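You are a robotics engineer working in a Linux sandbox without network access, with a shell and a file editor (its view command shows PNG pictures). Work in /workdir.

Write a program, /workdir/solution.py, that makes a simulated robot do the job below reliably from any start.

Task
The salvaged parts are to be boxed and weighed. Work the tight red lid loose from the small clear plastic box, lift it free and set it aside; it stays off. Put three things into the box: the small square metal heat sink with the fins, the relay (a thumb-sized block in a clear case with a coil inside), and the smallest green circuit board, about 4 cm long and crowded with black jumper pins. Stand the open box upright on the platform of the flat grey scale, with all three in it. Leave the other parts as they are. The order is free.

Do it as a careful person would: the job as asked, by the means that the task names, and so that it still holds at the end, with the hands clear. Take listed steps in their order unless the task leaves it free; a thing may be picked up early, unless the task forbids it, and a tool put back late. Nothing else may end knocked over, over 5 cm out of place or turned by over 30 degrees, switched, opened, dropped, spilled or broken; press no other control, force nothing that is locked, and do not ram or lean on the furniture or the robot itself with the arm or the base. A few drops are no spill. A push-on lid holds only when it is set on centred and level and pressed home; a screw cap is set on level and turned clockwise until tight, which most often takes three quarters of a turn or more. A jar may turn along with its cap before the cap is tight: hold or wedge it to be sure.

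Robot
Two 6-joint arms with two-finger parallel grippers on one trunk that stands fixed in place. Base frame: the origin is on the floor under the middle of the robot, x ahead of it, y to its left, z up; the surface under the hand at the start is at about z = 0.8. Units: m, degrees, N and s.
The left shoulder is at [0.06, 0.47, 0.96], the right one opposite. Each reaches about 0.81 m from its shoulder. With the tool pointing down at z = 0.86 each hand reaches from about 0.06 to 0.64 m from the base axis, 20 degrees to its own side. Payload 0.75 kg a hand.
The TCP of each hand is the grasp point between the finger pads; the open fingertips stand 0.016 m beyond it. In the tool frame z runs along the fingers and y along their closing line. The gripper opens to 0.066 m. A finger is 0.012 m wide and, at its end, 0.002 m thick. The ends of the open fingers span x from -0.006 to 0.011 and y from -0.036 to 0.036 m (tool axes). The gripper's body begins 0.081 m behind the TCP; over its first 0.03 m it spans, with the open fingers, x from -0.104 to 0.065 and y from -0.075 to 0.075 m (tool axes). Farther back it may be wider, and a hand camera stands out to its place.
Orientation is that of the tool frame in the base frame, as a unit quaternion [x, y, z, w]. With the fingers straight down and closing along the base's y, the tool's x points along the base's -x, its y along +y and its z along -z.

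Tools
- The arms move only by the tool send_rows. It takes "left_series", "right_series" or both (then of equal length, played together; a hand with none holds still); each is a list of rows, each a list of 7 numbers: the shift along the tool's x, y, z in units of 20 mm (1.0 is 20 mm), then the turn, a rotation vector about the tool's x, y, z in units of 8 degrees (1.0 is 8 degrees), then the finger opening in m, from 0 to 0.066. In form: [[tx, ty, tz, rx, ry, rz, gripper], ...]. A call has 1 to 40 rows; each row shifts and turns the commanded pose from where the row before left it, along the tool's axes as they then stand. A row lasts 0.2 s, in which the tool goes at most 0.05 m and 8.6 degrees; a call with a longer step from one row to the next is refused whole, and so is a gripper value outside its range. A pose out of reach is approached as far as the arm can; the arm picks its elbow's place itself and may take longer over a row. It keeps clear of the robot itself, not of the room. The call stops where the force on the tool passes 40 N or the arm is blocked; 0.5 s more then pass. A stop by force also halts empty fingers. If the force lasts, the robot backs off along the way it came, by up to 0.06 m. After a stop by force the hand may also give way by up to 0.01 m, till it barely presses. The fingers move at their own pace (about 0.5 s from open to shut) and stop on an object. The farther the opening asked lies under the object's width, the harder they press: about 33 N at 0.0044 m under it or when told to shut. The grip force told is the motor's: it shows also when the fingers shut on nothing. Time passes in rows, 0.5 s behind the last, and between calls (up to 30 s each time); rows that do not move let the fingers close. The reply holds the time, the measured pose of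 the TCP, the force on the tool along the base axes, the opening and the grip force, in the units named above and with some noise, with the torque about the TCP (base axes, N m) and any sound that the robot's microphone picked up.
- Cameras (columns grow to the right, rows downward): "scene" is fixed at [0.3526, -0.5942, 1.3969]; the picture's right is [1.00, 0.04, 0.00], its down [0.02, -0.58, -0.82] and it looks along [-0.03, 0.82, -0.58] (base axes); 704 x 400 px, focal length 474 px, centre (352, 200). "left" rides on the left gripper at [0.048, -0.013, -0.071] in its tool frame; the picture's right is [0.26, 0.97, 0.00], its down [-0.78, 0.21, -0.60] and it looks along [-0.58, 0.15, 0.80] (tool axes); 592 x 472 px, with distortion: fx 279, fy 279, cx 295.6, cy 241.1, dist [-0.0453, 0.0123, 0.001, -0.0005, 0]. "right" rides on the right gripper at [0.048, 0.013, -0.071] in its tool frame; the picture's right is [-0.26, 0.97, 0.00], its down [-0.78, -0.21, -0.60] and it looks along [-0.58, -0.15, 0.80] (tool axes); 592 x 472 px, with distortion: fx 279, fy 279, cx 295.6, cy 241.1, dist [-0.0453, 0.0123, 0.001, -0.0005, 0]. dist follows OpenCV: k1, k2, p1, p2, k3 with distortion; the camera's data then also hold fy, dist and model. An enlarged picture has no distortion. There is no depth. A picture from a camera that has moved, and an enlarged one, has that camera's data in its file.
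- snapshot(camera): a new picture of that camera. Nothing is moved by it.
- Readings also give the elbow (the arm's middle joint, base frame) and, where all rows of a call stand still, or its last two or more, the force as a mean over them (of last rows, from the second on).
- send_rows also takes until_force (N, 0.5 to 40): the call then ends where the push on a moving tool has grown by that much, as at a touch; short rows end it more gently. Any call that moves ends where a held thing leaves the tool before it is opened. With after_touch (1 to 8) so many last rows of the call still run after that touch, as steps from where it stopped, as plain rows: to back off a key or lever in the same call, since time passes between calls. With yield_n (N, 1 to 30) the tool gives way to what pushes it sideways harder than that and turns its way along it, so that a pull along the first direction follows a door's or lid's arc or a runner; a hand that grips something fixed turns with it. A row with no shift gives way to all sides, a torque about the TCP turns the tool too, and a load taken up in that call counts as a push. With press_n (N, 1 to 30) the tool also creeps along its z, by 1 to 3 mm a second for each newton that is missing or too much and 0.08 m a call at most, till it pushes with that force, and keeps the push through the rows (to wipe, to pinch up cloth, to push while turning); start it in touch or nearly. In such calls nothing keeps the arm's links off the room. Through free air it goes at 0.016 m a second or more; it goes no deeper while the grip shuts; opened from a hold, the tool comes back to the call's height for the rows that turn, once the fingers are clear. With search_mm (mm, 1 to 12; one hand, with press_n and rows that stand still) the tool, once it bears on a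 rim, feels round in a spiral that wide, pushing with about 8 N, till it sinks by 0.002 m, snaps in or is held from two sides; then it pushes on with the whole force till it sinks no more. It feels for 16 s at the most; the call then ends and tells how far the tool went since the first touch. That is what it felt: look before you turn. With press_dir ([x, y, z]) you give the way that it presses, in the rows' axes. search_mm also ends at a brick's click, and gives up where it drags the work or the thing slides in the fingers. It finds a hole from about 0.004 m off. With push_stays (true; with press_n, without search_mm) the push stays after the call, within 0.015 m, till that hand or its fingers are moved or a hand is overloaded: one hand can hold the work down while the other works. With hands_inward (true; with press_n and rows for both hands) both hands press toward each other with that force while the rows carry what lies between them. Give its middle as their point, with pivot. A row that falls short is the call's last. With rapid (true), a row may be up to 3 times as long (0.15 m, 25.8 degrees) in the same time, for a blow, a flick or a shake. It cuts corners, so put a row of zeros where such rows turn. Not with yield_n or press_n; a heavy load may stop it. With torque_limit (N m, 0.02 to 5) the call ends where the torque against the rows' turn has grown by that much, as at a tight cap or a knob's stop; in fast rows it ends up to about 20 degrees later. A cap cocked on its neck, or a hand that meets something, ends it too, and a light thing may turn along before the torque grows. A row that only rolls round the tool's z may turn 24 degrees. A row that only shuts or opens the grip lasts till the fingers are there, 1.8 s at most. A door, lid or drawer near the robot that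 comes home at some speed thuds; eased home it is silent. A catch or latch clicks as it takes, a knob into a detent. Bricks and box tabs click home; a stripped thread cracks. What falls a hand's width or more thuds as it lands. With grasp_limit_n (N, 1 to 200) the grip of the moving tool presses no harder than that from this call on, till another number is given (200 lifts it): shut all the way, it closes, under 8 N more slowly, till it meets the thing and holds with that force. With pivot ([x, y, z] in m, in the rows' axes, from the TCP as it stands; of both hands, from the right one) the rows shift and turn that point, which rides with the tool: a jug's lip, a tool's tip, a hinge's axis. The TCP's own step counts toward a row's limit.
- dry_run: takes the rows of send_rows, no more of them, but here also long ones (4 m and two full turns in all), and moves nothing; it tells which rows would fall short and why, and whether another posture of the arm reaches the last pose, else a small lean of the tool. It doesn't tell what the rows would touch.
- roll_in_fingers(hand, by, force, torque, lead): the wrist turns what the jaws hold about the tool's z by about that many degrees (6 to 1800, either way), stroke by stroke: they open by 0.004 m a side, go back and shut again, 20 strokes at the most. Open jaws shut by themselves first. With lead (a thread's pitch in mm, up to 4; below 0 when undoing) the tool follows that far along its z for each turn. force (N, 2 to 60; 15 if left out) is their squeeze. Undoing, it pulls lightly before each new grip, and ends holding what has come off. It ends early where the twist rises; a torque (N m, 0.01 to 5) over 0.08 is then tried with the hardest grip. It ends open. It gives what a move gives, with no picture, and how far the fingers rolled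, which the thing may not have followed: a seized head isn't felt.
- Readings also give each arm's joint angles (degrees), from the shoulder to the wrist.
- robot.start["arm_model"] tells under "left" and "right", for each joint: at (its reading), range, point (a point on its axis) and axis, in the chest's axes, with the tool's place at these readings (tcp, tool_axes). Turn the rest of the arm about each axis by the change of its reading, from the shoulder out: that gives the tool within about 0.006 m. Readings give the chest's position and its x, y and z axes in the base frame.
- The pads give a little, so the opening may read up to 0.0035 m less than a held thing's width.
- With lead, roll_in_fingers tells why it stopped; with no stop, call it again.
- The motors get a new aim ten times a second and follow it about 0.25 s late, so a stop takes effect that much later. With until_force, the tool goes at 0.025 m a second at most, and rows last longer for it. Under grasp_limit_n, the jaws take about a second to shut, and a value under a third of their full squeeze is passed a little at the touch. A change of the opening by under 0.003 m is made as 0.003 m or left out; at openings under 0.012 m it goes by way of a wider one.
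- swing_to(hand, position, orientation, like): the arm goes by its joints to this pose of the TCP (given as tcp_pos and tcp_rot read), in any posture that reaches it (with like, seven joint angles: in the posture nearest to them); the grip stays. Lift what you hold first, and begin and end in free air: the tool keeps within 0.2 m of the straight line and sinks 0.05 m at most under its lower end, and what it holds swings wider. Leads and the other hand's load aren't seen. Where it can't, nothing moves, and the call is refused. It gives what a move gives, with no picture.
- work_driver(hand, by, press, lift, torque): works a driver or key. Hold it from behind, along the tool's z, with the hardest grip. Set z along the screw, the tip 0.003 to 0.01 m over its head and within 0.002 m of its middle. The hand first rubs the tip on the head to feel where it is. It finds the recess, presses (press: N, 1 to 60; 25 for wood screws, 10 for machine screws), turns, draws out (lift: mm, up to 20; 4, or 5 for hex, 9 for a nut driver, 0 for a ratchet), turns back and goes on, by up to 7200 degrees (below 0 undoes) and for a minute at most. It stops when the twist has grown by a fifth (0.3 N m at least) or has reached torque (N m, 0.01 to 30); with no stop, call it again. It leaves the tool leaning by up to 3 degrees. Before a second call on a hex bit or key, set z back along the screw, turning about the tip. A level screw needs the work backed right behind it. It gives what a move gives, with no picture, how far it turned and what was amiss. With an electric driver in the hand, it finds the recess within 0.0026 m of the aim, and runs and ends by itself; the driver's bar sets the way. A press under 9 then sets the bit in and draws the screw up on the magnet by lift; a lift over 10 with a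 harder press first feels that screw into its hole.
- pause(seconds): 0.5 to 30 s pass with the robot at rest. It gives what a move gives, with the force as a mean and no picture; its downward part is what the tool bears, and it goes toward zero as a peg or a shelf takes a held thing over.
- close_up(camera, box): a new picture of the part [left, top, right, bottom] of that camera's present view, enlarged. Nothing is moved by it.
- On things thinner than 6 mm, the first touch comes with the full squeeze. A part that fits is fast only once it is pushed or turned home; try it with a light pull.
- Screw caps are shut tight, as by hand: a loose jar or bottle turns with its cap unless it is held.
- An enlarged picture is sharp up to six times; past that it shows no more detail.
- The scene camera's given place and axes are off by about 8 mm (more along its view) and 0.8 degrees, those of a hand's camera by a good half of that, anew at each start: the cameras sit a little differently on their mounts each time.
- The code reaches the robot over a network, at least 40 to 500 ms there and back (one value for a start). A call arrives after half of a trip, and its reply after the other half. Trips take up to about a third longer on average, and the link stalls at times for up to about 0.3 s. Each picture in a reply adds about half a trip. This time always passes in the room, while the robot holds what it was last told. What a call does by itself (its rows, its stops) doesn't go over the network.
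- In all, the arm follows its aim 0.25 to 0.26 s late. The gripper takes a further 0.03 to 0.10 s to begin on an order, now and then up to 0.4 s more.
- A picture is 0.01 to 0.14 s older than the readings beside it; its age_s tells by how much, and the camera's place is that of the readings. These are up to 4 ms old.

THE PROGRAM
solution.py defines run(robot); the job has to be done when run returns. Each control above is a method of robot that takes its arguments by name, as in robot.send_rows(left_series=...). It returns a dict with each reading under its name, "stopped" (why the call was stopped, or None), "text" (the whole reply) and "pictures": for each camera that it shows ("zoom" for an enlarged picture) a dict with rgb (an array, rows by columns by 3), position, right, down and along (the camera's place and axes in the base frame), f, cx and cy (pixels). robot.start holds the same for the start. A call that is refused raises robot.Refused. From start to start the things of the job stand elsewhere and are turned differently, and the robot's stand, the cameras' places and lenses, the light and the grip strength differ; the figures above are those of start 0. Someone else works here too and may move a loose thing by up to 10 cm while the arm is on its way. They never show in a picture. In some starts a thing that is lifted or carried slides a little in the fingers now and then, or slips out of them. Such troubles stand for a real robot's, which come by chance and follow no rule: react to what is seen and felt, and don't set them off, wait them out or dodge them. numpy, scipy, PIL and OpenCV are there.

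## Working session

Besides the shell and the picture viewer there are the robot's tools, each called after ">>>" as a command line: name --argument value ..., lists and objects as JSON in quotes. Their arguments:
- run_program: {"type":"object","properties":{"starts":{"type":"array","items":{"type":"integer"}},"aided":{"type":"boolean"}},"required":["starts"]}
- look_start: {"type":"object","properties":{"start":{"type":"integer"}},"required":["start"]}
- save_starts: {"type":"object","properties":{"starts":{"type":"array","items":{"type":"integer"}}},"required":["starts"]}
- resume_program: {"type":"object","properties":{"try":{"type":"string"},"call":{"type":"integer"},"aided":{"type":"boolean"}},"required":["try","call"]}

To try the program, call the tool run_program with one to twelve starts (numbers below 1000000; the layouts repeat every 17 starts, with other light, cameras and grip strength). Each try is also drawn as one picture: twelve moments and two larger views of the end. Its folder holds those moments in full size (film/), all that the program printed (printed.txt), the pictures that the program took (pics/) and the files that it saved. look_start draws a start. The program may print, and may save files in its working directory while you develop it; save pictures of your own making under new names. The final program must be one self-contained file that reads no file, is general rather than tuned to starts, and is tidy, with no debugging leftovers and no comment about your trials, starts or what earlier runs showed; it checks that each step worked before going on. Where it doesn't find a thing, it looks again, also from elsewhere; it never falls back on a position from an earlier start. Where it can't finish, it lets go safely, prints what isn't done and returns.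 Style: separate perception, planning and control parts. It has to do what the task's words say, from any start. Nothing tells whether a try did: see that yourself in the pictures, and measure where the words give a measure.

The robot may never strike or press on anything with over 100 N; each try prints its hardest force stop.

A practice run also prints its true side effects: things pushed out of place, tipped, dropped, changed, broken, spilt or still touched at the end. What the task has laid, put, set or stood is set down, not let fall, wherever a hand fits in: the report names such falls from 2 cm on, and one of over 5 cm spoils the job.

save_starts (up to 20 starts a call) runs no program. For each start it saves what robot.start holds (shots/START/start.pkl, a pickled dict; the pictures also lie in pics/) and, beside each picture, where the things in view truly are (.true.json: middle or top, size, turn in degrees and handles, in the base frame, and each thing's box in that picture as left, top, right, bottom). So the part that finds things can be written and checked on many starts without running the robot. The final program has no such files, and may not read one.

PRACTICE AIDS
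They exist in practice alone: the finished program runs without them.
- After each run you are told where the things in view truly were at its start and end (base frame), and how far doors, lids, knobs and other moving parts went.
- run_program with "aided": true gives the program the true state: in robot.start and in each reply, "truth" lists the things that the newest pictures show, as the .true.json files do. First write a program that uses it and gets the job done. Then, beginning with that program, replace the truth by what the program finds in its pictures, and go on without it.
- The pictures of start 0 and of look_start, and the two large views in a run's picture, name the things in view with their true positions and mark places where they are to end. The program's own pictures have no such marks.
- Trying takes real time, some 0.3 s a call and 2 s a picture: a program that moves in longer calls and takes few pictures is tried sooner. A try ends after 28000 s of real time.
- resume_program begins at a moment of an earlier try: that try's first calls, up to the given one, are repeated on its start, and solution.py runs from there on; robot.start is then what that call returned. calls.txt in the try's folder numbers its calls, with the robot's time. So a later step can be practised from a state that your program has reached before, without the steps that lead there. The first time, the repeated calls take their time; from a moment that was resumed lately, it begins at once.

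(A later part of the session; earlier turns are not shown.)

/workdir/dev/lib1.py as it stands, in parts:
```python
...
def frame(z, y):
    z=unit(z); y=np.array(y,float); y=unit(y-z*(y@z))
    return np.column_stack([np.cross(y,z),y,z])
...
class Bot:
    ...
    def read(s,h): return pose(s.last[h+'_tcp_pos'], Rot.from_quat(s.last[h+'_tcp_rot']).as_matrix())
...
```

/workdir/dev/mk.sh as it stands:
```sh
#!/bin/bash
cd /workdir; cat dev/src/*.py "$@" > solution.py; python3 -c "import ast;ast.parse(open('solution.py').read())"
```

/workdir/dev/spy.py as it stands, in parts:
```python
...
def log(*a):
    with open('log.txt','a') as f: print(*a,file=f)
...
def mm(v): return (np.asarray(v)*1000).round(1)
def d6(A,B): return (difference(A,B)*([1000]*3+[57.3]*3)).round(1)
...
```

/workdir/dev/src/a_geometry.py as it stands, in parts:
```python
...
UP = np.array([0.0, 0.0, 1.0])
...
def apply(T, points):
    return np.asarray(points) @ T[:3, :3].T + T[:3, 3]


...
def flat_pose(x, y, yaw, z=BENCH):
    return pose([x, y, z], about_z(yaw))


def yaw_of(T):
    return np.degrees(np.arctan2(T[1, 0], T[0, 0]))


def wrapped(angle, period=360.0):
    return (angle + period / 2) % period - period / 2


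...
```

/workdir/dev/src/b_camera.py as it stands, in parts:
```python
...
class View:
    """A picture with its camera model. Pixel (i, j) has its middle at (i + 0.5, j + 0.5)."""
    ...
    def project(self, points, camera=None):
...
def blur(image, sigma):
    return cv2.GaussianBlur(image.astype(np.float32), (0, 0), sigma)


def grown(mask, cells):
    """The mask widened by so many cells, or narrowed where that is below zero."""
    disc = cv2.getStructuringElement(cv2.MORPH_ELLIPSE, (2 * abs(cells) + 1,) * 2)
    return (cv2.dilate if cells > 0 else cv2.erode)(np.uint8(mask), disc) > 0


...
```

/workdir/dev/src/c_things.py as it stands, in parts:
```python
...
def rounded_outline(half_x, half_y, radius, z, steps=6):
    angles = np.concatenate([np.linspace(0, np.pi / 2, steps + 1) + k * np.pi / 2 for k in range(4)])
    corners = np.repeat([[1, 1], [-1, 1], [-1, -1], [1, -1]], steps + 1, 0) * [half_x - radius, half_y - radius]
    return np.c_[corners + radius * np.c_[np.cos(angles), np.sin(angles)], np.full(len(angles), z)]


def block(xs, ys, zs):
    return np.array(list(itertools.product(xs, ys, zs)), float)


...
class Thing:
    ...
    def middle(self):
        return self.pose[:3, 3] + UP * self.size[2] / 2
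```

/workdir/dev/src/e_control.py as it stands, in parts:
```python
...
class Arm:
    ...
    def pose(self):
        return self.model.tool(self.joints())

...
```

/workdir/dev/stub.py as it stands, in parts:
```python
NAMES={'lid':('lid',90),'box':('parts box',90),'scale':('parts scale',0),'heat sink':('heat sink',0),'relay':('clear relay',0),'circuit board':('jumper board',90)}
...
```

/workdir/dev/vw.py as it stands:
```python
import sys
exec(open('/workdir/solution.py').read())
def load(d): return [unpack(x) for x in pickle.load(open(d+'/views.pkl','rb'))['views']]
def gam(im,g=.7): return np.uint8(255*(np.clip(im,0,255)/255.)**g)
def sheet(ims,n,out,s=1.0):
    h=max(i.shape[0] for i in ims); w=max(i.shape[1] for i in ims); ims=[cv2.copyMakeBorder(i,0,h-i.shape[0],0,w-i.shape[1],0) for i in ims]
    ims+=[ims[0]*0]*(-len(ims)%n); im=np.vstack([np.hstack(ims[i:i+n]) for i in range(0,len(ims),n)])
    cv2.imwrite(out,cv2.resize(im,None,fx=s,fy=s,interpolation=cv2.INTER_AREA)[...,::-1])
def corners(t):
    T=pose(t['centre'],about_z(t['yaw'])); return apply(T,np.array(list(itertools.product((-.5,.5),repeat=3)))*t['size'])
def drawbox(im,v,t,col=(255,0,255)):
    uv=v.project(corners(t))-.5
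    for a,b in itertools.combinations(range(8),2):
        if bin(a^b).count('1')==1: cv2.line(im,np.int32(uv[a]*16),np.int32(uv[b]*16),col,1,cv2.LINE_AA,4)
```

View /tmp/a.png

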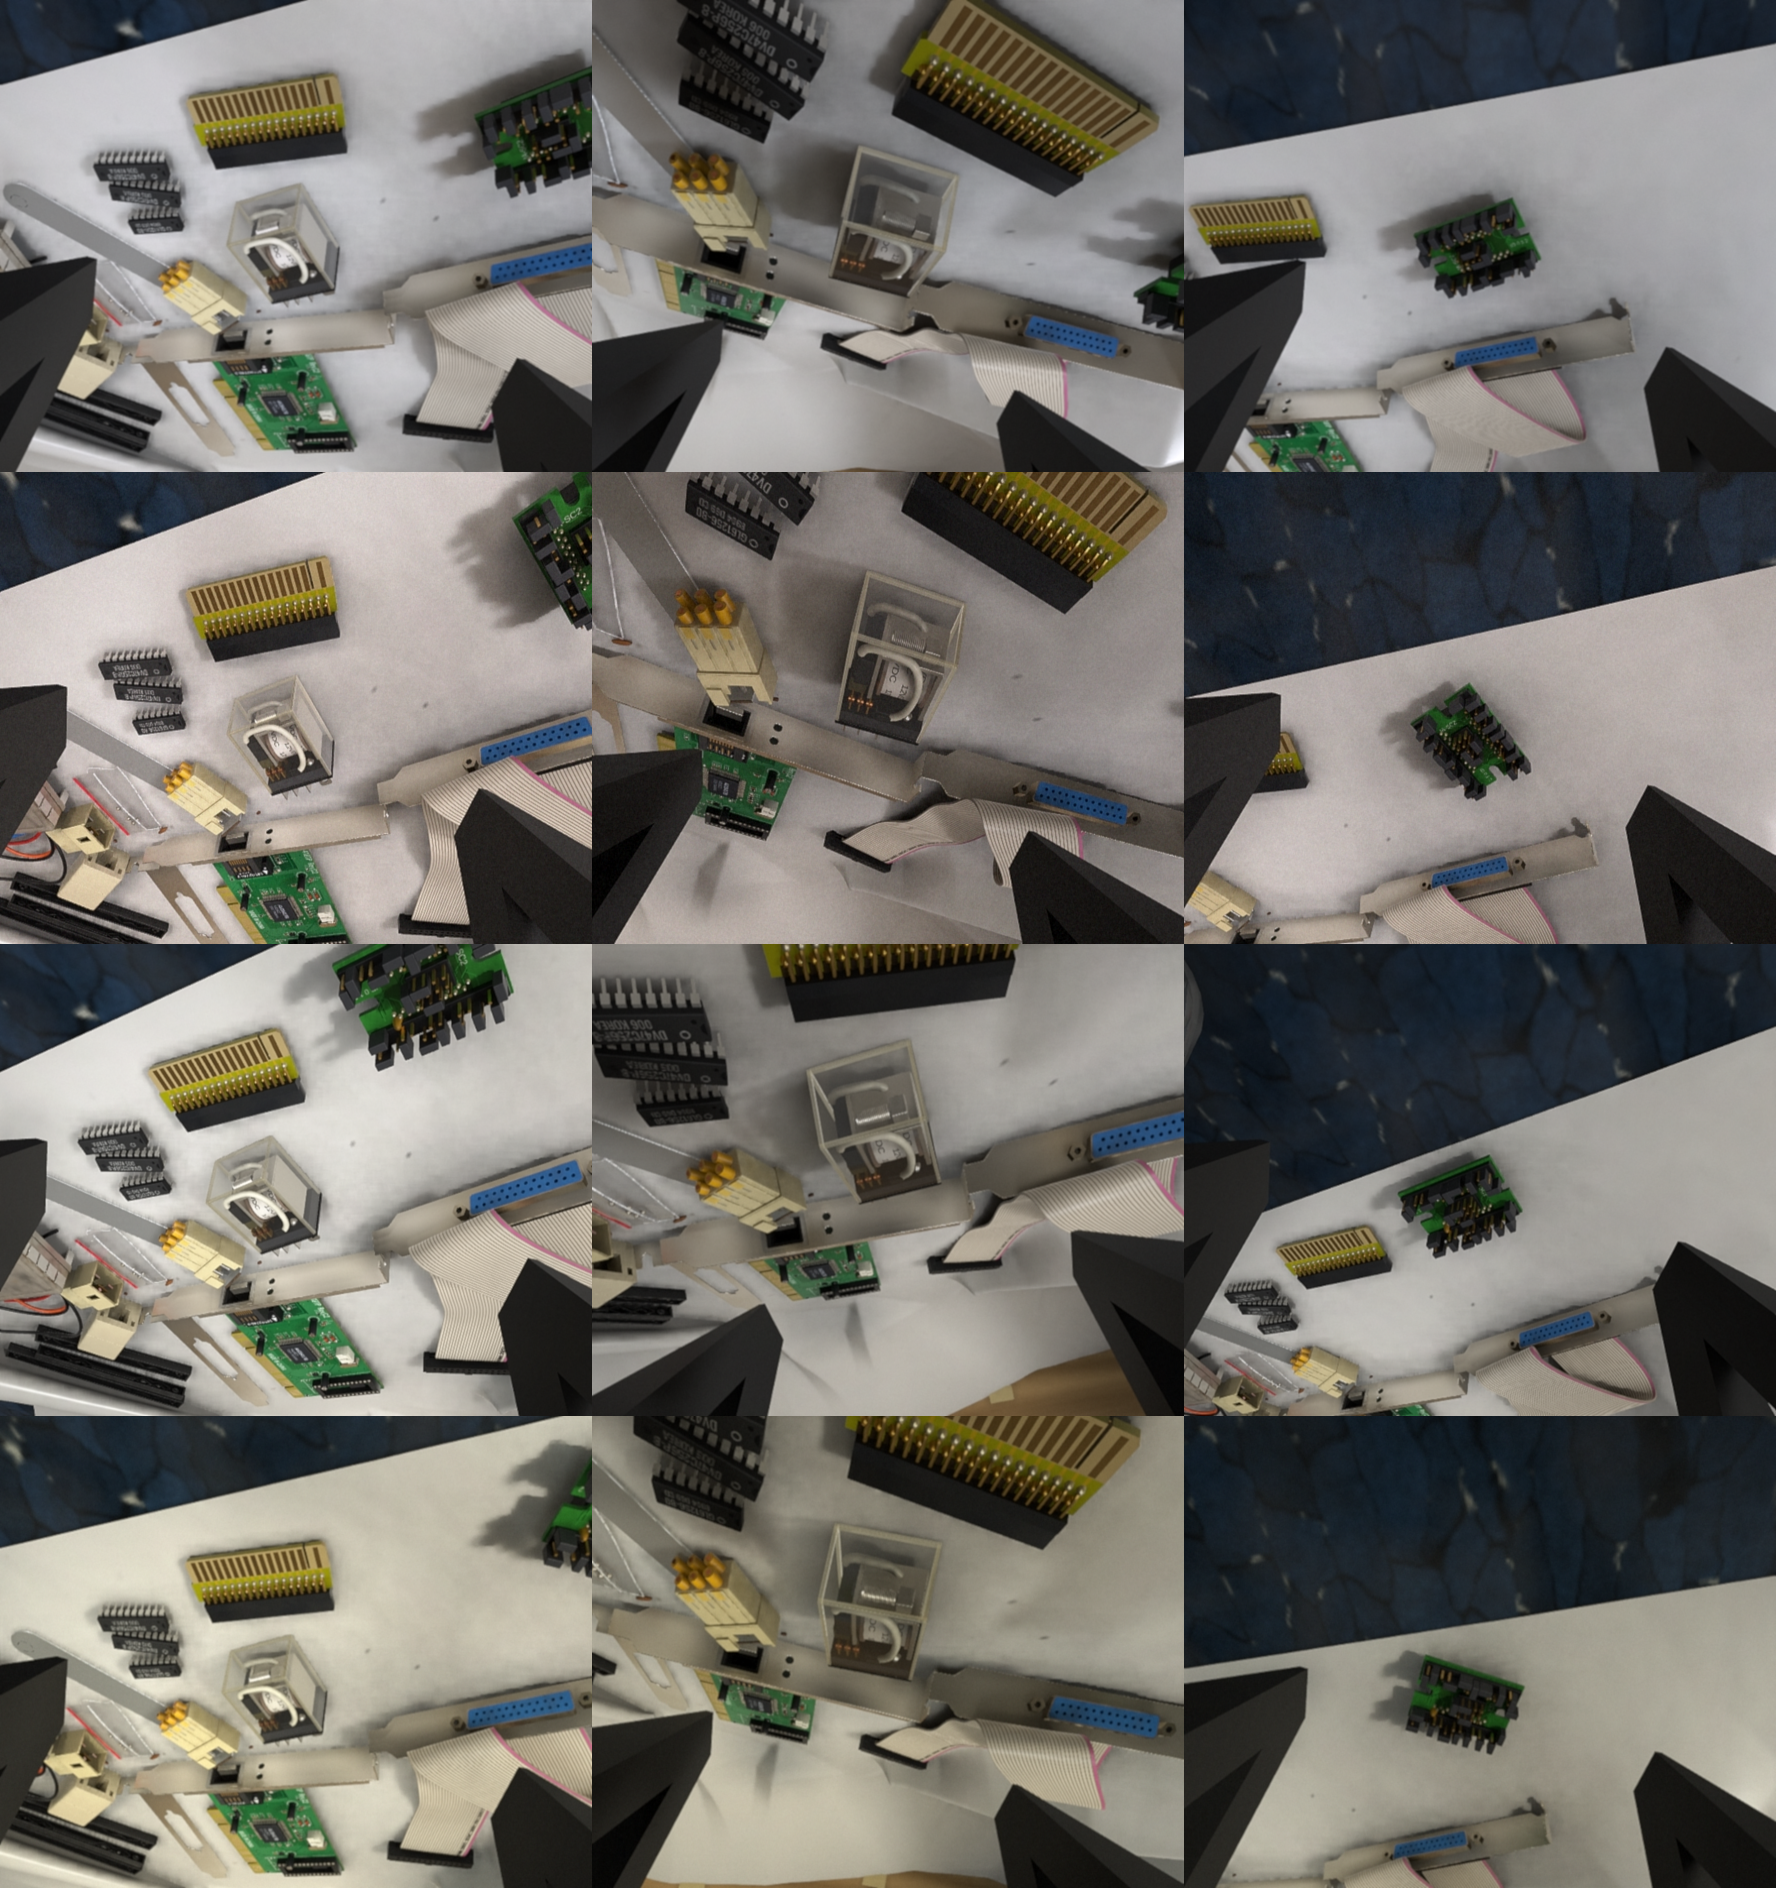

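```bash
cd /workdir && cat >> dev/vw.py <<'E'
def tp(v,name):
    n,dy=NAMES[name]; t=v.T.get(n)
    if t is None: return None
    return flat_pose(*(np.array(t['centre'][:2])+v.off[:2]),t['yaw']+dy,t['foot_top_z'][0] if name!='lid' else .8)
def crop(v,p,r,s=3):
    c=v.project(p)[0]; h=int(r*v.focal/np.linalg.norm(p-v.pose[:3,3])); x,y=int(c[0])-h,int(c[1])-h
    w=View.__new__(View); w.__dict__.update(v.__dict__); k=s*100/(2*h) ; M=np.array([[k,0,-x*k+(k-1)/2],[0,k,-y*k+(k-1)/2]])
    w.rgb=cv2.warpAffine(v.rgb,M,(s*100,s*100),flags=cv2.INTER_CUBIC); w.focal=v.focal*k; w.centre=(v.centre-[x,y])*k; w.hidden=cv2.warpAffine(np.uint8(v.hidden),M,(s*100,s*100))>0
    return w
def lines(im,v,pts,col=(255,0,255),closed=True):
    cv2.polylines(im,[np.int32((v.project(pts)-.5)*16)],closed,col,1,cv2.LINE_AA,4)
def dots(im,v,pts,col=(255,0,255)):
    for u in v.project(pts)-.5: cv2.circle(im,np.int32(u*16),16,col,-1,cv2.LINE_AA,4)
E
cat > /tmp/v1.py <<'E'
exec(open('/workdir/dev/vw.py').read())
ims=[]
for r in('033_start100','033_start101','033_start116'):
    vs=load('runs/'+r)
    for v in [v for v in vs[16:] if 'pick:relay' in v.stage][:2]:
        T=tp(v,'relay'); 
        if not ims: print(v.T['clear relay'])
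        w=crop(v,T[:3,3]+UP*.01,.028,3); im=w.rgb.copy(); dots(im,w,apply(T,block((-.0128,.0128),(-.0195,.0135),(0.0004,.0206))))
        f=np.log(blur(w.rgb,1.5)+10); ye=(f[...,0]+f[...,1])/2-f[...,2]; ye=np.uint8(np.clip(100+(ye-np.median(ye))*900,0,255))
        ims+=[im,np.dstack([ye]*3)]
sheet(ims,4,'/tmp/a.png',1)
E
python3 /tmp/v1.py | tail -22
```

```text
{'name': 'clear relay', 'centre': [0.648, 0.092, 0.812], 'size': [0.026, 0.04, 0.021], 'yaw': -83.0, 'tilt': 0, 'foot_top_z': [0.802, 0.823]}
```

View /tmp/a.png

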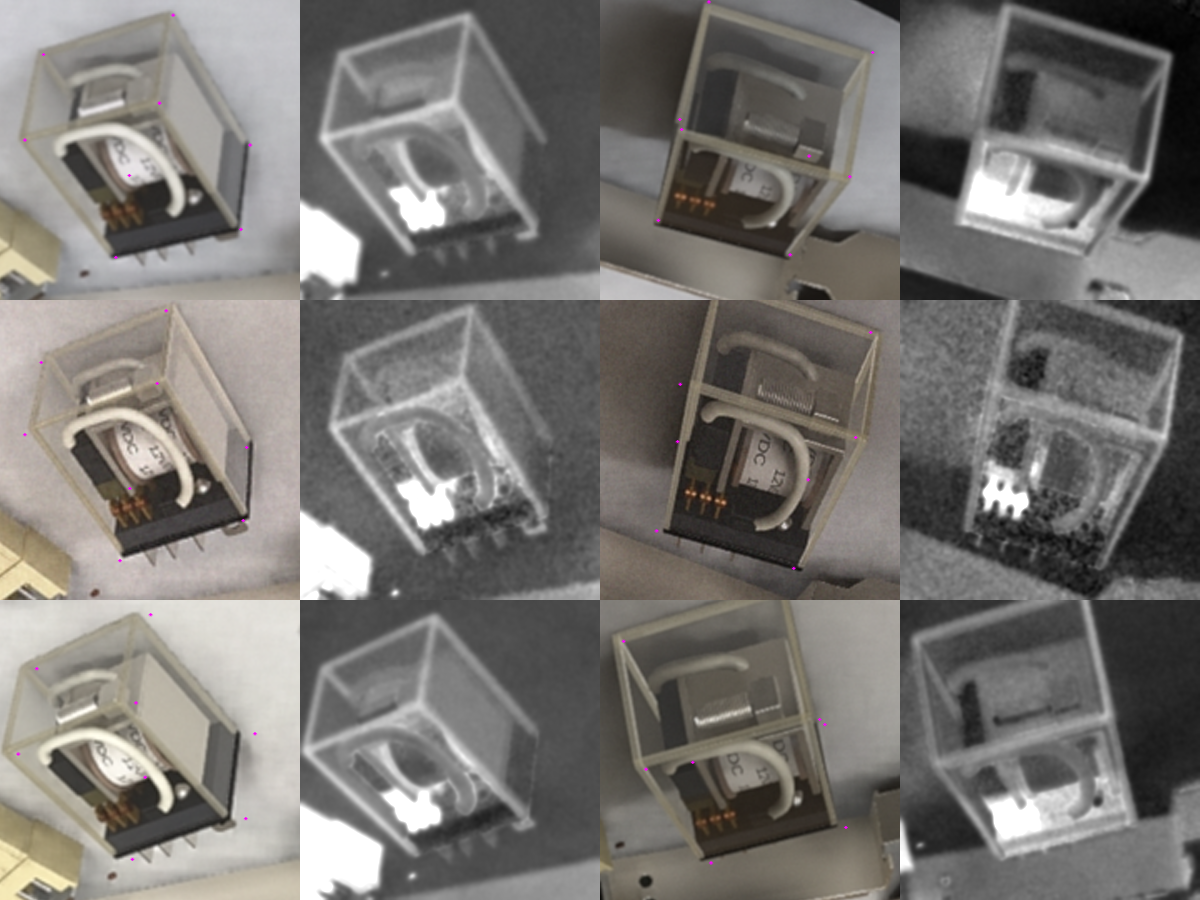

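```bash
cd /workdir && cat > /tmp/v1.py <<'E'
exec(open('/workdir/dev/vw.py').read())
def local(v,T,z,r,n=440):
    g=(np.mgrid[:n,:n][::-1].reshape(2,-1).T+.5)/n*2*r-r
    px=(v.project(apply(T,np.c_[g,np.full(len(g),z)]))-.5).astype(np.float32).reshape(n,n,2)
    im=gam(cv2.remap(v.rgb,px,None,cv2.INTER_CUBIC)); st=.01 if r<.1 else .02
    for a in np.arange(-20,21)*st:
        k=int((a+r)/2/r*n)
        if 0<=k<n: L=14 if abs(a)<1e-6 else 6; im[:L,k]=255,0,255; im[k,:L]=255,0,255; im[-L:,k]=255,0,255; im[k,-L:]=255,0,255
    return im
vs=load('runs/033_start100'); ims=[]
P=lambda s,k=0:[v for v in vs[16:] if s in v.stage][k]
v=P('/find:box'); im=local(v,tp(v,'box'),.053,.07); cv2.polylines(im,[np.int32((rounded_outline(.041,.061,.025,0)[:,:2]+.07)/.14*440)],True,(255,0,0)); ims+=[im,local(v,tp(v,'box'),.002,.07)]
v=P('find:scale'); ims+=[local(v,tp(v,'scale'),.018,.13)]
for k in(0,1): v=P('pick:heat',k); ims+=[local(v,tp(v,'heat sink'),.014,.03)]
v=P('pick:circ',0); print(v.T['jumper board']); ims+=[local(v,tp(v,'circuit board'),.006,.03)]
v=P('pick:circ',1); ims+=[local(v,tp(v,'circuit board'),.006,.03)]
vs=load('runs/033_start109')
for k in(0,1): v=P('pick:circ',k); ims+=[local(v,tp(v,'circuit board'),.006,.03)]
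sheet(ims,3,'/tmp/a.png',1)
E
python3 /tmp/v1.py | tail -22
```

```text
{'name': 'jumper board', 'centre': [0.616, 0.184, 0.811], 'size': [0.039, 0.027, 0.019], 'yaw': 102.0, 'tilt': 0, 'foot_top_z': [0.802, 0.821]}
```

View /tmp/a.png

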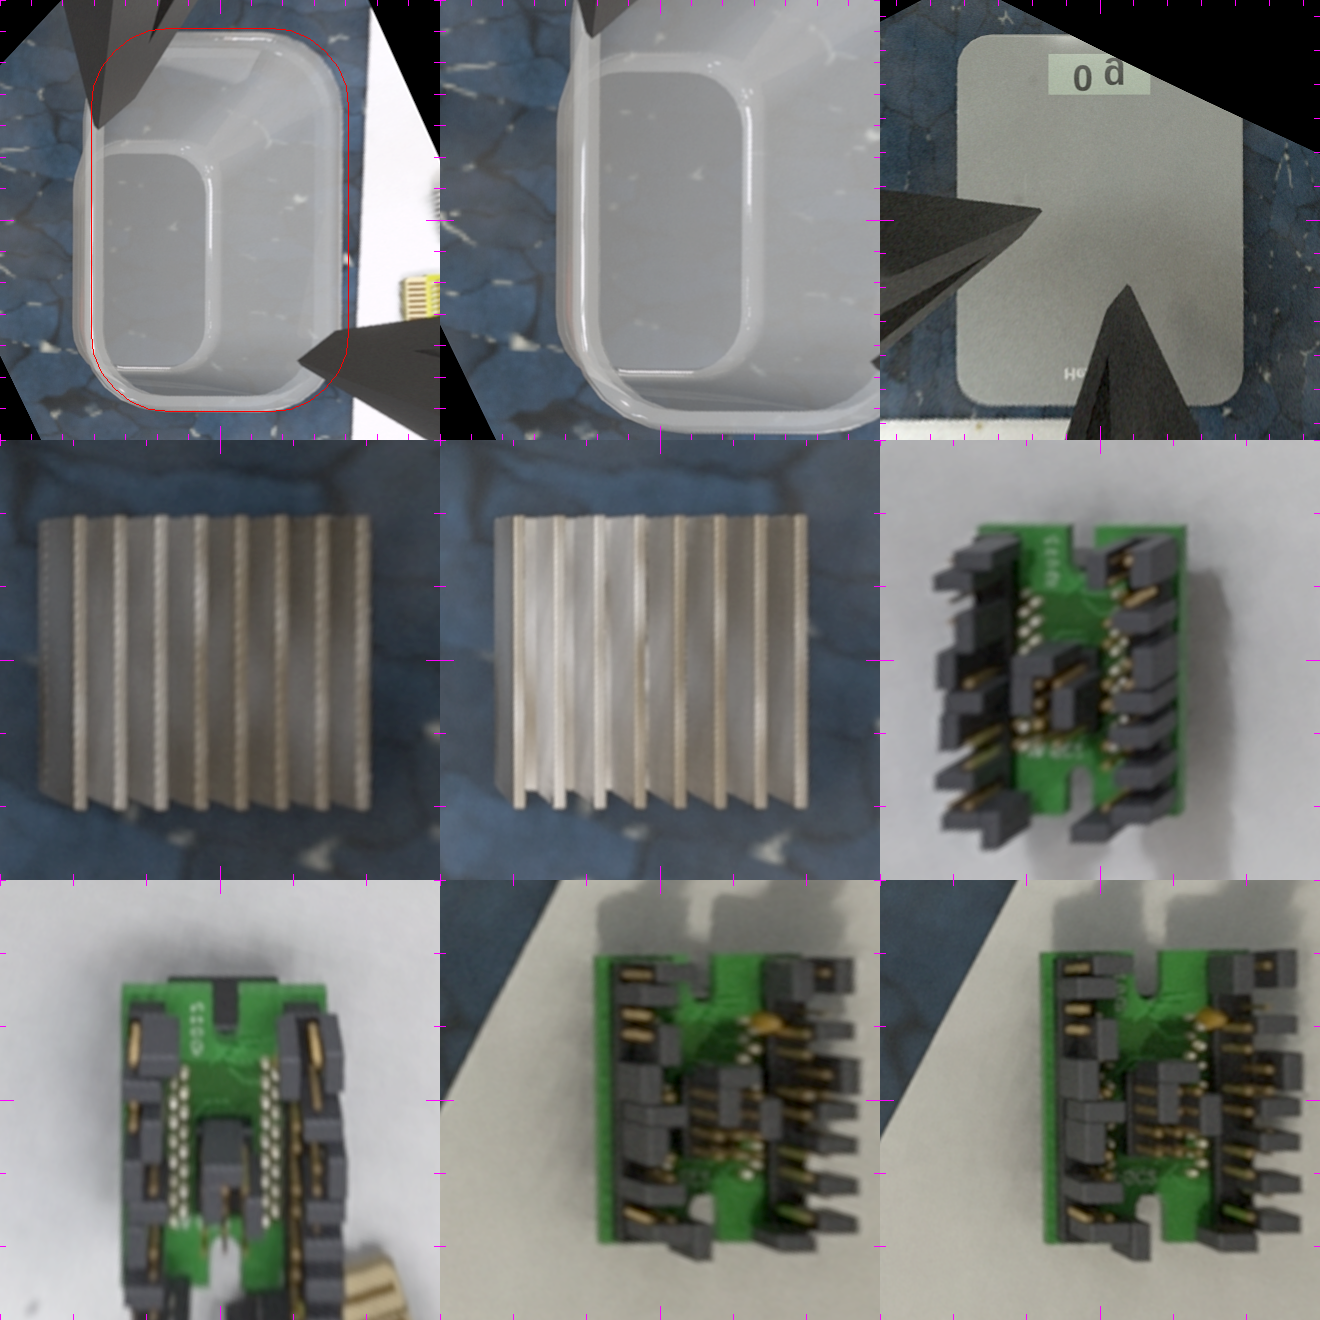

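```bash
cd /workdir && cat > dev/src/c_things2.py <<'E'
class Lines:
    """How clearly each pixel of a view lies on a line of each direction, from 0 to 1."""

    ANGLES = np.arange(12) * np.pi / 12
    UNSEEN = 0.25

    def __init__(self, view, middle):
        self.view = view
        self.per_metre = view.focal / np.linalg.norm(middle - view.pose[:3, 3])
        self.maps = None

    def keep(self, strengths, half):
        maps = np.array([np.where(self.view.hidden, self.UNSEEN, s / (s + half)) for s in np.maximum(strengths, 0)])
        self.maps = np.pad(maps[:, 1:-1, 1:-1], [(0, 0), (1, 1), (1, 1)], constant_values=self.UNSEEN).astype(np.float32)
        return self

    def steps(self, image, width, half):
        """Take steps in the image as lines; one of `half` counts as half clear."""
        sigma = max(1.0, width * self.per_metre / 2)
        dy, dx = np.gradient(blur(image, sigma) * 2.5 * sigma)
        return self.keep([abs(dy * np.cos(a) - dx * np.sin(a)) - 1.5 * abs(dx * np.cos(a) + dy * np.sin(a))
                          for a in self.ANGLES], half)

    def ridges(self, image, width, half):
        """Take streaks of this width that are higher than both their sides as lines."""
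        width = max(1.6, width * self.per_metre)
        smooth = blur(image, width / 2)
        strengths = []
        for a in self.ANGLES:
            along = np.array([np.cos(a), np.sin(a)]) * width
            line = sum(slid(smooth, k * along) for k in (-2, -1, 0, 1, 2)) / 5
            across = 1.3 * along[::-1] * [1, -1]
            strengths.append(line - np.maximum(slid(line, across), slid(line, -across)))
        return self.keep(strengths, half)

    def support(self, frame, places, maps):
        """The mean strength along a frame's segments at each place, given as (x, y, yaw)."""
        cos, sin = np.cos(places[:, 2:]), np.sin(places[:, 2:])
        x, y, z = frame.reshape(-1, 3).T
        ends = np.stack([places[:, :1] + cos * x - sin * y, places[:, 1:2] + sin * x + cos * y, z + 0 * cos], 2)
        pixels = self.view.project(ends.reshape(-1, 3)).reshape(len(places), -1, 2, 2)
        run = pixels[:, :, 1] - pixels[:, :, 0]
        direction = np.round(np.arctan2(run[..., 1], run[..., 0]) / self.ANGLES[1]).astype(int) % len(self.ANGLES)
        total = 0
        for share in (0.125, 0.375, 0.625, 0.875):
            spots = np.clip(pixels[:, :, 0] + run * share, 0, np.array(maps.shape[:0:-1]) - 1).astype(int)
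            total = total + maps[direction, spots[..., 1], spots[..., 0]]
        lengths = np.linalg.norm(frame[:, 1] - frame[:, 0], axis=1)
        return total @ lengths / lengths.sum() / 4

    def widened(self, slack):
        size = 2 * int(slack * self.per_metre) + 1
        return np.array([cv2.dilate(plane, np.ones((size, size))) for plane in self.maps])

    def search(self, frame, middle, reach, period=180, count=12):
        """The best poses of a wire frame within reach of `middle`, as (support, pose), the best first."""
        radius = np.linalg.norm(frame[..., :2], axis=2).max()
        step = np.array([radius / 9, radius / 9, np.radians(10)])
        offsets = np.arange(-reach, reach + step[0] / 2, step[0])
        spots = middle[:2] + np.array(list(itertools.product(offsets, offsets)))
        pixels = self.view.project(np.c_[spots, np.full(len(spots), frame[..., 2].mean())])
        spots = spots[((pixels > 0) & (pixels < self.view.rgb.shape[1::-1])).all(1)]
        if not len(spots):
            return []
        maps = self.widened(0.7 * step[0])
        layers = [np.c_[spots, np.full(len(spots), yaw)] for yaw in np.arange(0, np.radians(period) - 0.01, step[2])]
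        scores = np.concatenate([self.support(frame, layer, maps) for layer in layers])
        places, best = np.vstack(layers), []
        for _ in range(count):
            best.append(places[scores.argmax()])
            scores[(abs(places - best[-1]) < 1.5 * step).all(1)] = 0
        around = np.array(list(itertools.product(range(-2, 3), repeat=3)))
        for finer in (2, 4, 9, 20):
            maps = self.widened(0.7 * step[0] / finer)
            best = [max(zip(self.support(frame, near, maps), near), key=lambda f: f[0])[1]
                    for near in [place + around * step / finer for place in best]]
        found = zip(self.support(frame, np.array(best), self.maps), best)
        return [(score, flat_pose(x, y, np.degrees(yaw))) for score, (x, y, yaw) in sorted(found, key=lambda f: -f[0])]


def slid(image, shift):
    return cv2.warpAffine(image, np.c_[np.eye(2), shift], image.shape[::-1], borderMode=cv2.BORDER_REPLICATE)


def brightness(view):
    return np.log(view.rgb.mean(2) + 10)


def loop(points):
    """The segments of a closed outline, long sides split up."""
    segments = []
    for a, b in zip(points, np.roll(points, -1, 0)):
        stops = np.linspace(a, b, 2 + int(np.linalg.norm(b - a) / 0.045))
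        segments += zip(stops[:-1], stops[1:])
    return np.array(segments)
E
dev/mk.sh dev/spy.py dev/stub.py
cat > /tmp/t1.py <<'E'
exec(open('/workdir/dev/vw.py').read())
import glob
def yel(v):
    f=np.log(blur(v.rgb,.7)+15); return (f[...,0]+f[...,1])/2-f[...,2]
x,y0,y1,z0,z1=.0126,-.0165,.0165,.0005,.0205
e=np.array([[-x,y0,z0],[x,y0,z0],[x,y0,z1],[-x,y0,z1]])
FR=np.vstack([loop(e),np.stack([e,e*[1,-1,1]],1)])+[0,0,.802]
ims=[]
for r in sorted(glob.glob('runs/03[23]_*')):
    vs=load(r)
    for v in [v for v in vs[16:] if 'pick:relay' in v.stage][:2]:
        T=tp(v,'relay')@flat_pose(0,-.003,0,0); t=time.time()
        L=Lines(v,T[:3,3]).ridges(yel(v),.001,.012); t1=time.time(); f=L.search(FR,T[:3,3]+[.01,-.02,0],.1,360)
        d=[(round(s,2),*mm(P[:2,3]-T[:2,3]),round(wrapped(yaw_of(P)-yaw_of(T)))) for s,P in f]
        far=[a for a in d if np.hypot(*a[1:3])>15]
        print(r[-8:],*map(float,d[0]),'|',*map(float,far[0] if far else ()),'  t %.1f %.1f'%(t1-t,time.time()-t1))
        ims+=[np.uint8(L.maps.max(0)*255)[...,None].repeat(3,2)]
sheet(ims[2:6],2,'/tmp/a.png',.8)
E
python3 /tmp/t1.py
```

```text
_start13 0.46 -1.1 0.5 1.0 | 0.28 91.5 -38.0 -118.0   t 0.1 0.4
_start13 0.37 -52.5 4.0 -1.0 | 0.37 -52.5 4.0 -1.0   t 0.1 0.3
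start100 0.56 0.2 -0.6 0.0 | 0.32 96.1 -32.2 -14.0   t 0.1 0.4
start100 0.38 0.9 0.1 0.0 | 0.27 -56.4 5.2 174.0   t 0.1 0.3
start101 0.5 -0.2 1.1 0.0 | 0.36 -38.8 19.8 -14.0   t 0.1 0.4
start101 0.32 -43.2 7.6 3.0 | 0.32 -43.2 7.6 3.0   t 0.1 0.3
start103 0.55 0.3 0.4 0.0 | 0.37 95.6 -30.3 -13.0   t 0.1 0.4
start103 0.4 -1.0 0.6 0.0 | 0.33 -59.4 4.6 78.0   t 0.1 0.3
start109 0.51 0.1 -2.6 0.0 | 0.32 93.2 -43.9 86.0   t 0.1 0.4
start109 0.43 1.6 -3.0 -2.0 | 0.32 -45.0 0.5 -12.0   t 0.1 0.3
start114 0.43 -1.5 1.0 1.0 | 0.33 91.8 -33.8 154.0   t 0.1 0.4
start114 0.5 -0.6 0.4 0.0 | 0.36 -54.8 3.6 2.0   t 0.1 0.3
start116 0.55 -0.5 -2.7 0.0 | 0.38 -68.3 70.9 -128.0   t 0.1 0.4
start116 0.28 -51.0 15.3 14.0 | 0.28 -51.0 15.3 14.0   t 0.1 0.3
```

View /tmp/a.png

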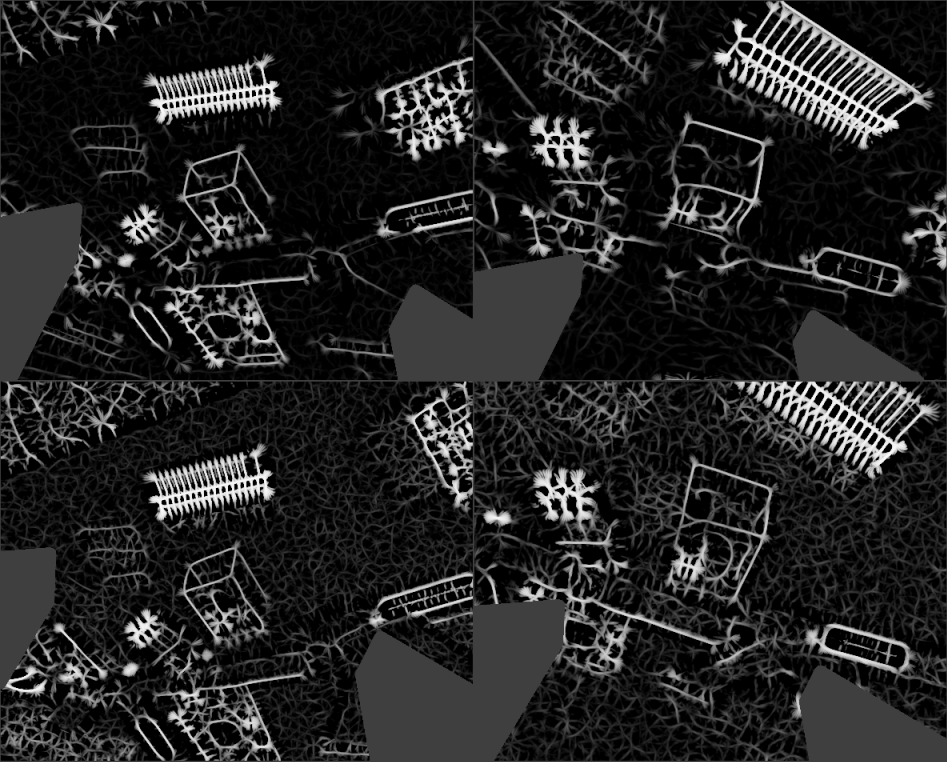

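```bash
cd /workdir && cat > /tmp/t1.py <<'E'
exec(open('/workdir/dev/vw.py').read())
import glob
def yel(v):
    f=np.log(blur(v.rgb,.7)+15); return (f[...,0]+f[...,1])/2-f[...,2], f[...,1]-f[...,0]
def frame(x=.0126,y=.0165,z0=.0005,z1=.0205):
    e=np.array([[-x,-y,z0],[x,-y,z0],[x,-y,z1],[-x,-y,z1]])
    return np.vstack([loop(e),np.stack([e,e*[1,-1,1]],1)])+[0,0,.802]
V=[]
for r in sorted(glob.glob('runs/03[23]_*')): V+=[v for v in load(r)[16:] if 'pick:relay' in v.stage][:2]
def test(name,w,half,sub,sat,FR=frame(),mix=0):
    o=[]
    for v in V:
        T=tp(v,'relay')@flat_pose(0,-.003,0,0); y,g=yel(v)
        L=Lines(v,T[:3,3]).ridges(y,w,half)
        bright=v.rgb.mean(2)>np.percentile(v.rgb.mean(2),70); y0=np.median(y[bright]); g0=np.median(g[bright])
        m=L.maps
        if mix: m=m*(1-mix+mix*Lines(v,T[:3,3]).steps(brightness(v),.0005,.02).widened(.0007))
        if sat: m=m*~grown((y-y0>sat)|(abs(g-g0)>.2),int(.001*L.per_metre))
        if sub: m=np.array([p-sub*blur(p,.003*L.per_metre) for p in m])
        m=np.where(v.hidden,0.1,m); m[:,[0,-1]]=.1; m[:,:,[0,-1]]=.1
        L.maps=np.float32(m); f=L.search(FR,T[:3,3]+[.01,-.02,0],.1,360)
        d=np.array([(s,np.linalg.norm(P[:2,3]-T[:2,3])*1000,abs(wrapped(yaw_of(P)-yaw_of(T)))) for s,P in f])
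        ok=(d[:,1]<5)&(d[:,2]<8); o.append((d[ok,0].max() if ok.any() else 0,d[d[:,1]>15,0].max() if (d[:,1]>15).any() else 0))
    o=np.round(np.array(o)*100).astype(int); print(name,w,half,sub,sat,'true',*o[:,0],'false',*o[:,1],flush=True)
test('',.001,.012,0,.45)
test('',.001,.012,1,0)
test('',.001,.012,1,.45)
test('',.001,.006,1,.45)
test('',.0007,.006,1,.45)
test('mix',.001,.006,1,.45,mix=.7)
for k in(dict(x=.0122),dict(x=.013),dict(z1=.0198),dict(z1=.0212),dict(y=.0155),dict(z0=.0012)): test(str(k),.001,.006,1,.45,frame(**k))
E
python3 /tmp/t1.py
```

```text
 0.001 0.012 0 0.45 true 46 46 57 38 50 52 55 40 51 44 43 51 55 43 false 21 23 21 24 24 24 23 25 23 29 18 20 25 26
 0.001 0.012 1 0 true 38 38 48 30 41 43 46 32 43 34 36 41 46 35 false 18 22 23 19 20 16 28 20 23 20 23 20 18 15
 0.001 0.012 1 0.45 true 38 38 48 30 41 43 46 32 43 35 36 42 46 35 false 18 24 15 18 18 16 16 18 18 23 13 16 19 20
 0.001 0.006 1 0.45 true 48 47 57 36 51 52 56 38 53 42 46 50 56 43 false 17 30 18 22 20 21 22 22 24 28 19 20 19 26
 0.0007 0.006 1 0.45 true 40 39 54 34 43 49 50 34 46 40 41 46 47 43 false 17 21 18 18 20 18 19 25 17 0 20 13 21 21
mix 0.001 0.006 1 0.45 true 43 44 49 33 46 49 47 36 46 39 41 46 49 40 false 14 28 17 20 17 21 16 20 19 26 15 15 17 20
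{'x': 0.0122} 0.001 0.006 1 0.45 true 55 44 59 32 58 45 56 30 57 29 46 49 60 42 false 18 20 21 18 20 24 24 23 24 17 21 20 21 23
{'x': 0.013} 0.001 0.006 1 0.45 true 31 31 41 34 36 36 37 36 35 44 29 32 40 30 false 17 21 21 24 21 22 25 25 23 25 19 21 25 26
{'z1': 0.0198} 0.001 0.006 1 0.45 true 47 46 56 36 49 51 52 39 53 45 41 52 55 48 false 18 29 20 25 21 22 19 23 22 28 19 14 20 24
{'z1': 0.0212} 0.001 0.006 1 0.45 true 44 41 50 31 47 48 48 34 43 39 44 40 43 38 false 15 28 19 22 21 21 22 22 22 29 16 19 23 25
{'y': 0.0155} 0.001 0.006 1 0.45 true 47 47 56 37 50 53 55 37 51 42 45 51 56 45 false 21 30 19 23 24 21 23 23 25 30 24 18 24 30
{'z0': 0.0012} 0.001 0.006 1 0.45 true 45 45 56 38 46 51 53 43 52 46 42 51 54 45 false 18 30 20 23 22 22 20 23 22 29 18 19 20 24
```

```bash
cd /workdir && cat > /tmp/t2.py <<'E'
exec(open('/workdir/dev/vw.py').read())
import glob
V=[]
for r in ['runs/032_start13']+['runs/033_start%d'%k for k in(100,101,103,109,116)]: V+=[v for v in load(r)[16:] if 'find:box' in v.stage and 'weigh' not in v.stage and 'relay' not in v.stage or v.stage=='/weigh']
V=V[::2]; LL=[(Lines(v,tp(v,'box')[:3,3]).steps(brightness(v),.0008,.03),tp(v,'box')) for v in V]
print(len(V))
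FR=loop(rounded_outline(.041,.061,.025,.852,3))
P=[]
for L,T in LL:
    s,F=L.search(FR,T[:3,3],.006,180,3)[0]; P.append(np.array([[F[0,3],F[1,3],np.radians(yaw_of(F))]])); print(round(s,2),d6(T,F)[[0,1,5]],end='; ')
print()
res=[]
for z in np.arange(0,57,1.):
  if 8<z<42: continue
  best=[]
  for ins in np.arange(-2,16,.5):
    for r in(23,25,27):
      f=loop(rounded_outline(.041-ins/1000,.061-ins/1000,(r-ins)/1000,.8+z/1000,3))
      best.append((np.mean([L.support(f,p,L.maps)[0] for (L,T),p in zip(LL,P)]),ins,r))
  best.sort(reverse=True); o=[]
  for b in best:
      if all(abs(b[1]-c[1])>1.2 for c in o): o.append(b)
  print(z,*['%.2f/%.1f/%d'%b for b in o[:3]])
E
python3 /tmp/t2.py
```

```text
11
0.81 [-1.1 -0.3  0.9]; 0.81 [-0.2 -0.2  1.3]; 0.42 [20.2  7.7  4.8]; 0.76 [-0.7  0.4 -0.4]; 0.78 [ -1.3   0.1 179.9]; 0.85 [ -0.6   1.5 179.5]; 0.76 [-0.6 -1.1 -1.1]; 0.8 [-0.6  0.7  0.8]; 0.86 [-0.6 -0.6  0.3]; 0.81 [-1.4 -0.6 -0.5]; 0.76 [  -0.6    0.5 -179.4]; 
0.0 0.45/10.0/25 0.42/13.0/23 0.38/11.5/25
1.0 0.45/10.0/27 0.42/13.0/25 0.37/11.5/25
2.0 0.43/14.0/27 0.42/10.0/27 0.38/11.5/25
3.0 0.45/14.5/23 0.43/9.0/27 0.37/11.0/25
4.0 0.46/9.0/27 0.45/14.5/27 0.37/11.0/25
5.0 0.47/9.0/27 0.41/14.5/23 0.38/10.5/25
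6.0 0.45/9.0/27 0.41/10.5/25 0.40/13.5/25
7.0 0.43/10.0/27 0.40/13.5/25 0.39/11.5/27
8.0 0.43/11.0/27 0.38/13.0/27 0.36/15.5/23
42.0 0.37/0.5/27 0.32/2.5/23 0.31/-1.0/27
43.0 0.42/1.0/27 0.34/-0.5/27 0.33/2.5/23
44.0 0.44/1.5/23 0.35/0.0/25 0.31/5.0/23
45.0 0.42/1.5/23 0.38/0.0/27 0.34/3.0/23
46.0 0.43/0.0/27 0.41/1.5/23 0.38/4.5/25
47.0 0.50/4.5/25 0.46/1.5/25 0.42/0.0/27
48.0 0.48/0.0/25 0.44/5.0/25 0.43/1.5/25
49.0 0.54/0.5/23 0.44/6.5/25 0.43/-2.0/25
50.0 0.58/0.5/23 0.50/-1.5/25 0.42/6.5/25
51.0 0.65/0.0/23 0.55/-1.5/27 0.45/1.5/23
52.0 0.76/0.0/25 0.46/5.5/23 0.45/-1.5/27
53.0 0.66/0.5/25 0.48/2.0/23 0.46/5.5/25
54.0 0.56/2.0/23 0.53/5.0/25 0.48/0.5/27
55.0 0.56/2.5/25 0.54/5.0/25 0.39/-1.0/27
56.0 0.57/4.0/27 0.45/6.0/23 0.39/2.5/25
```

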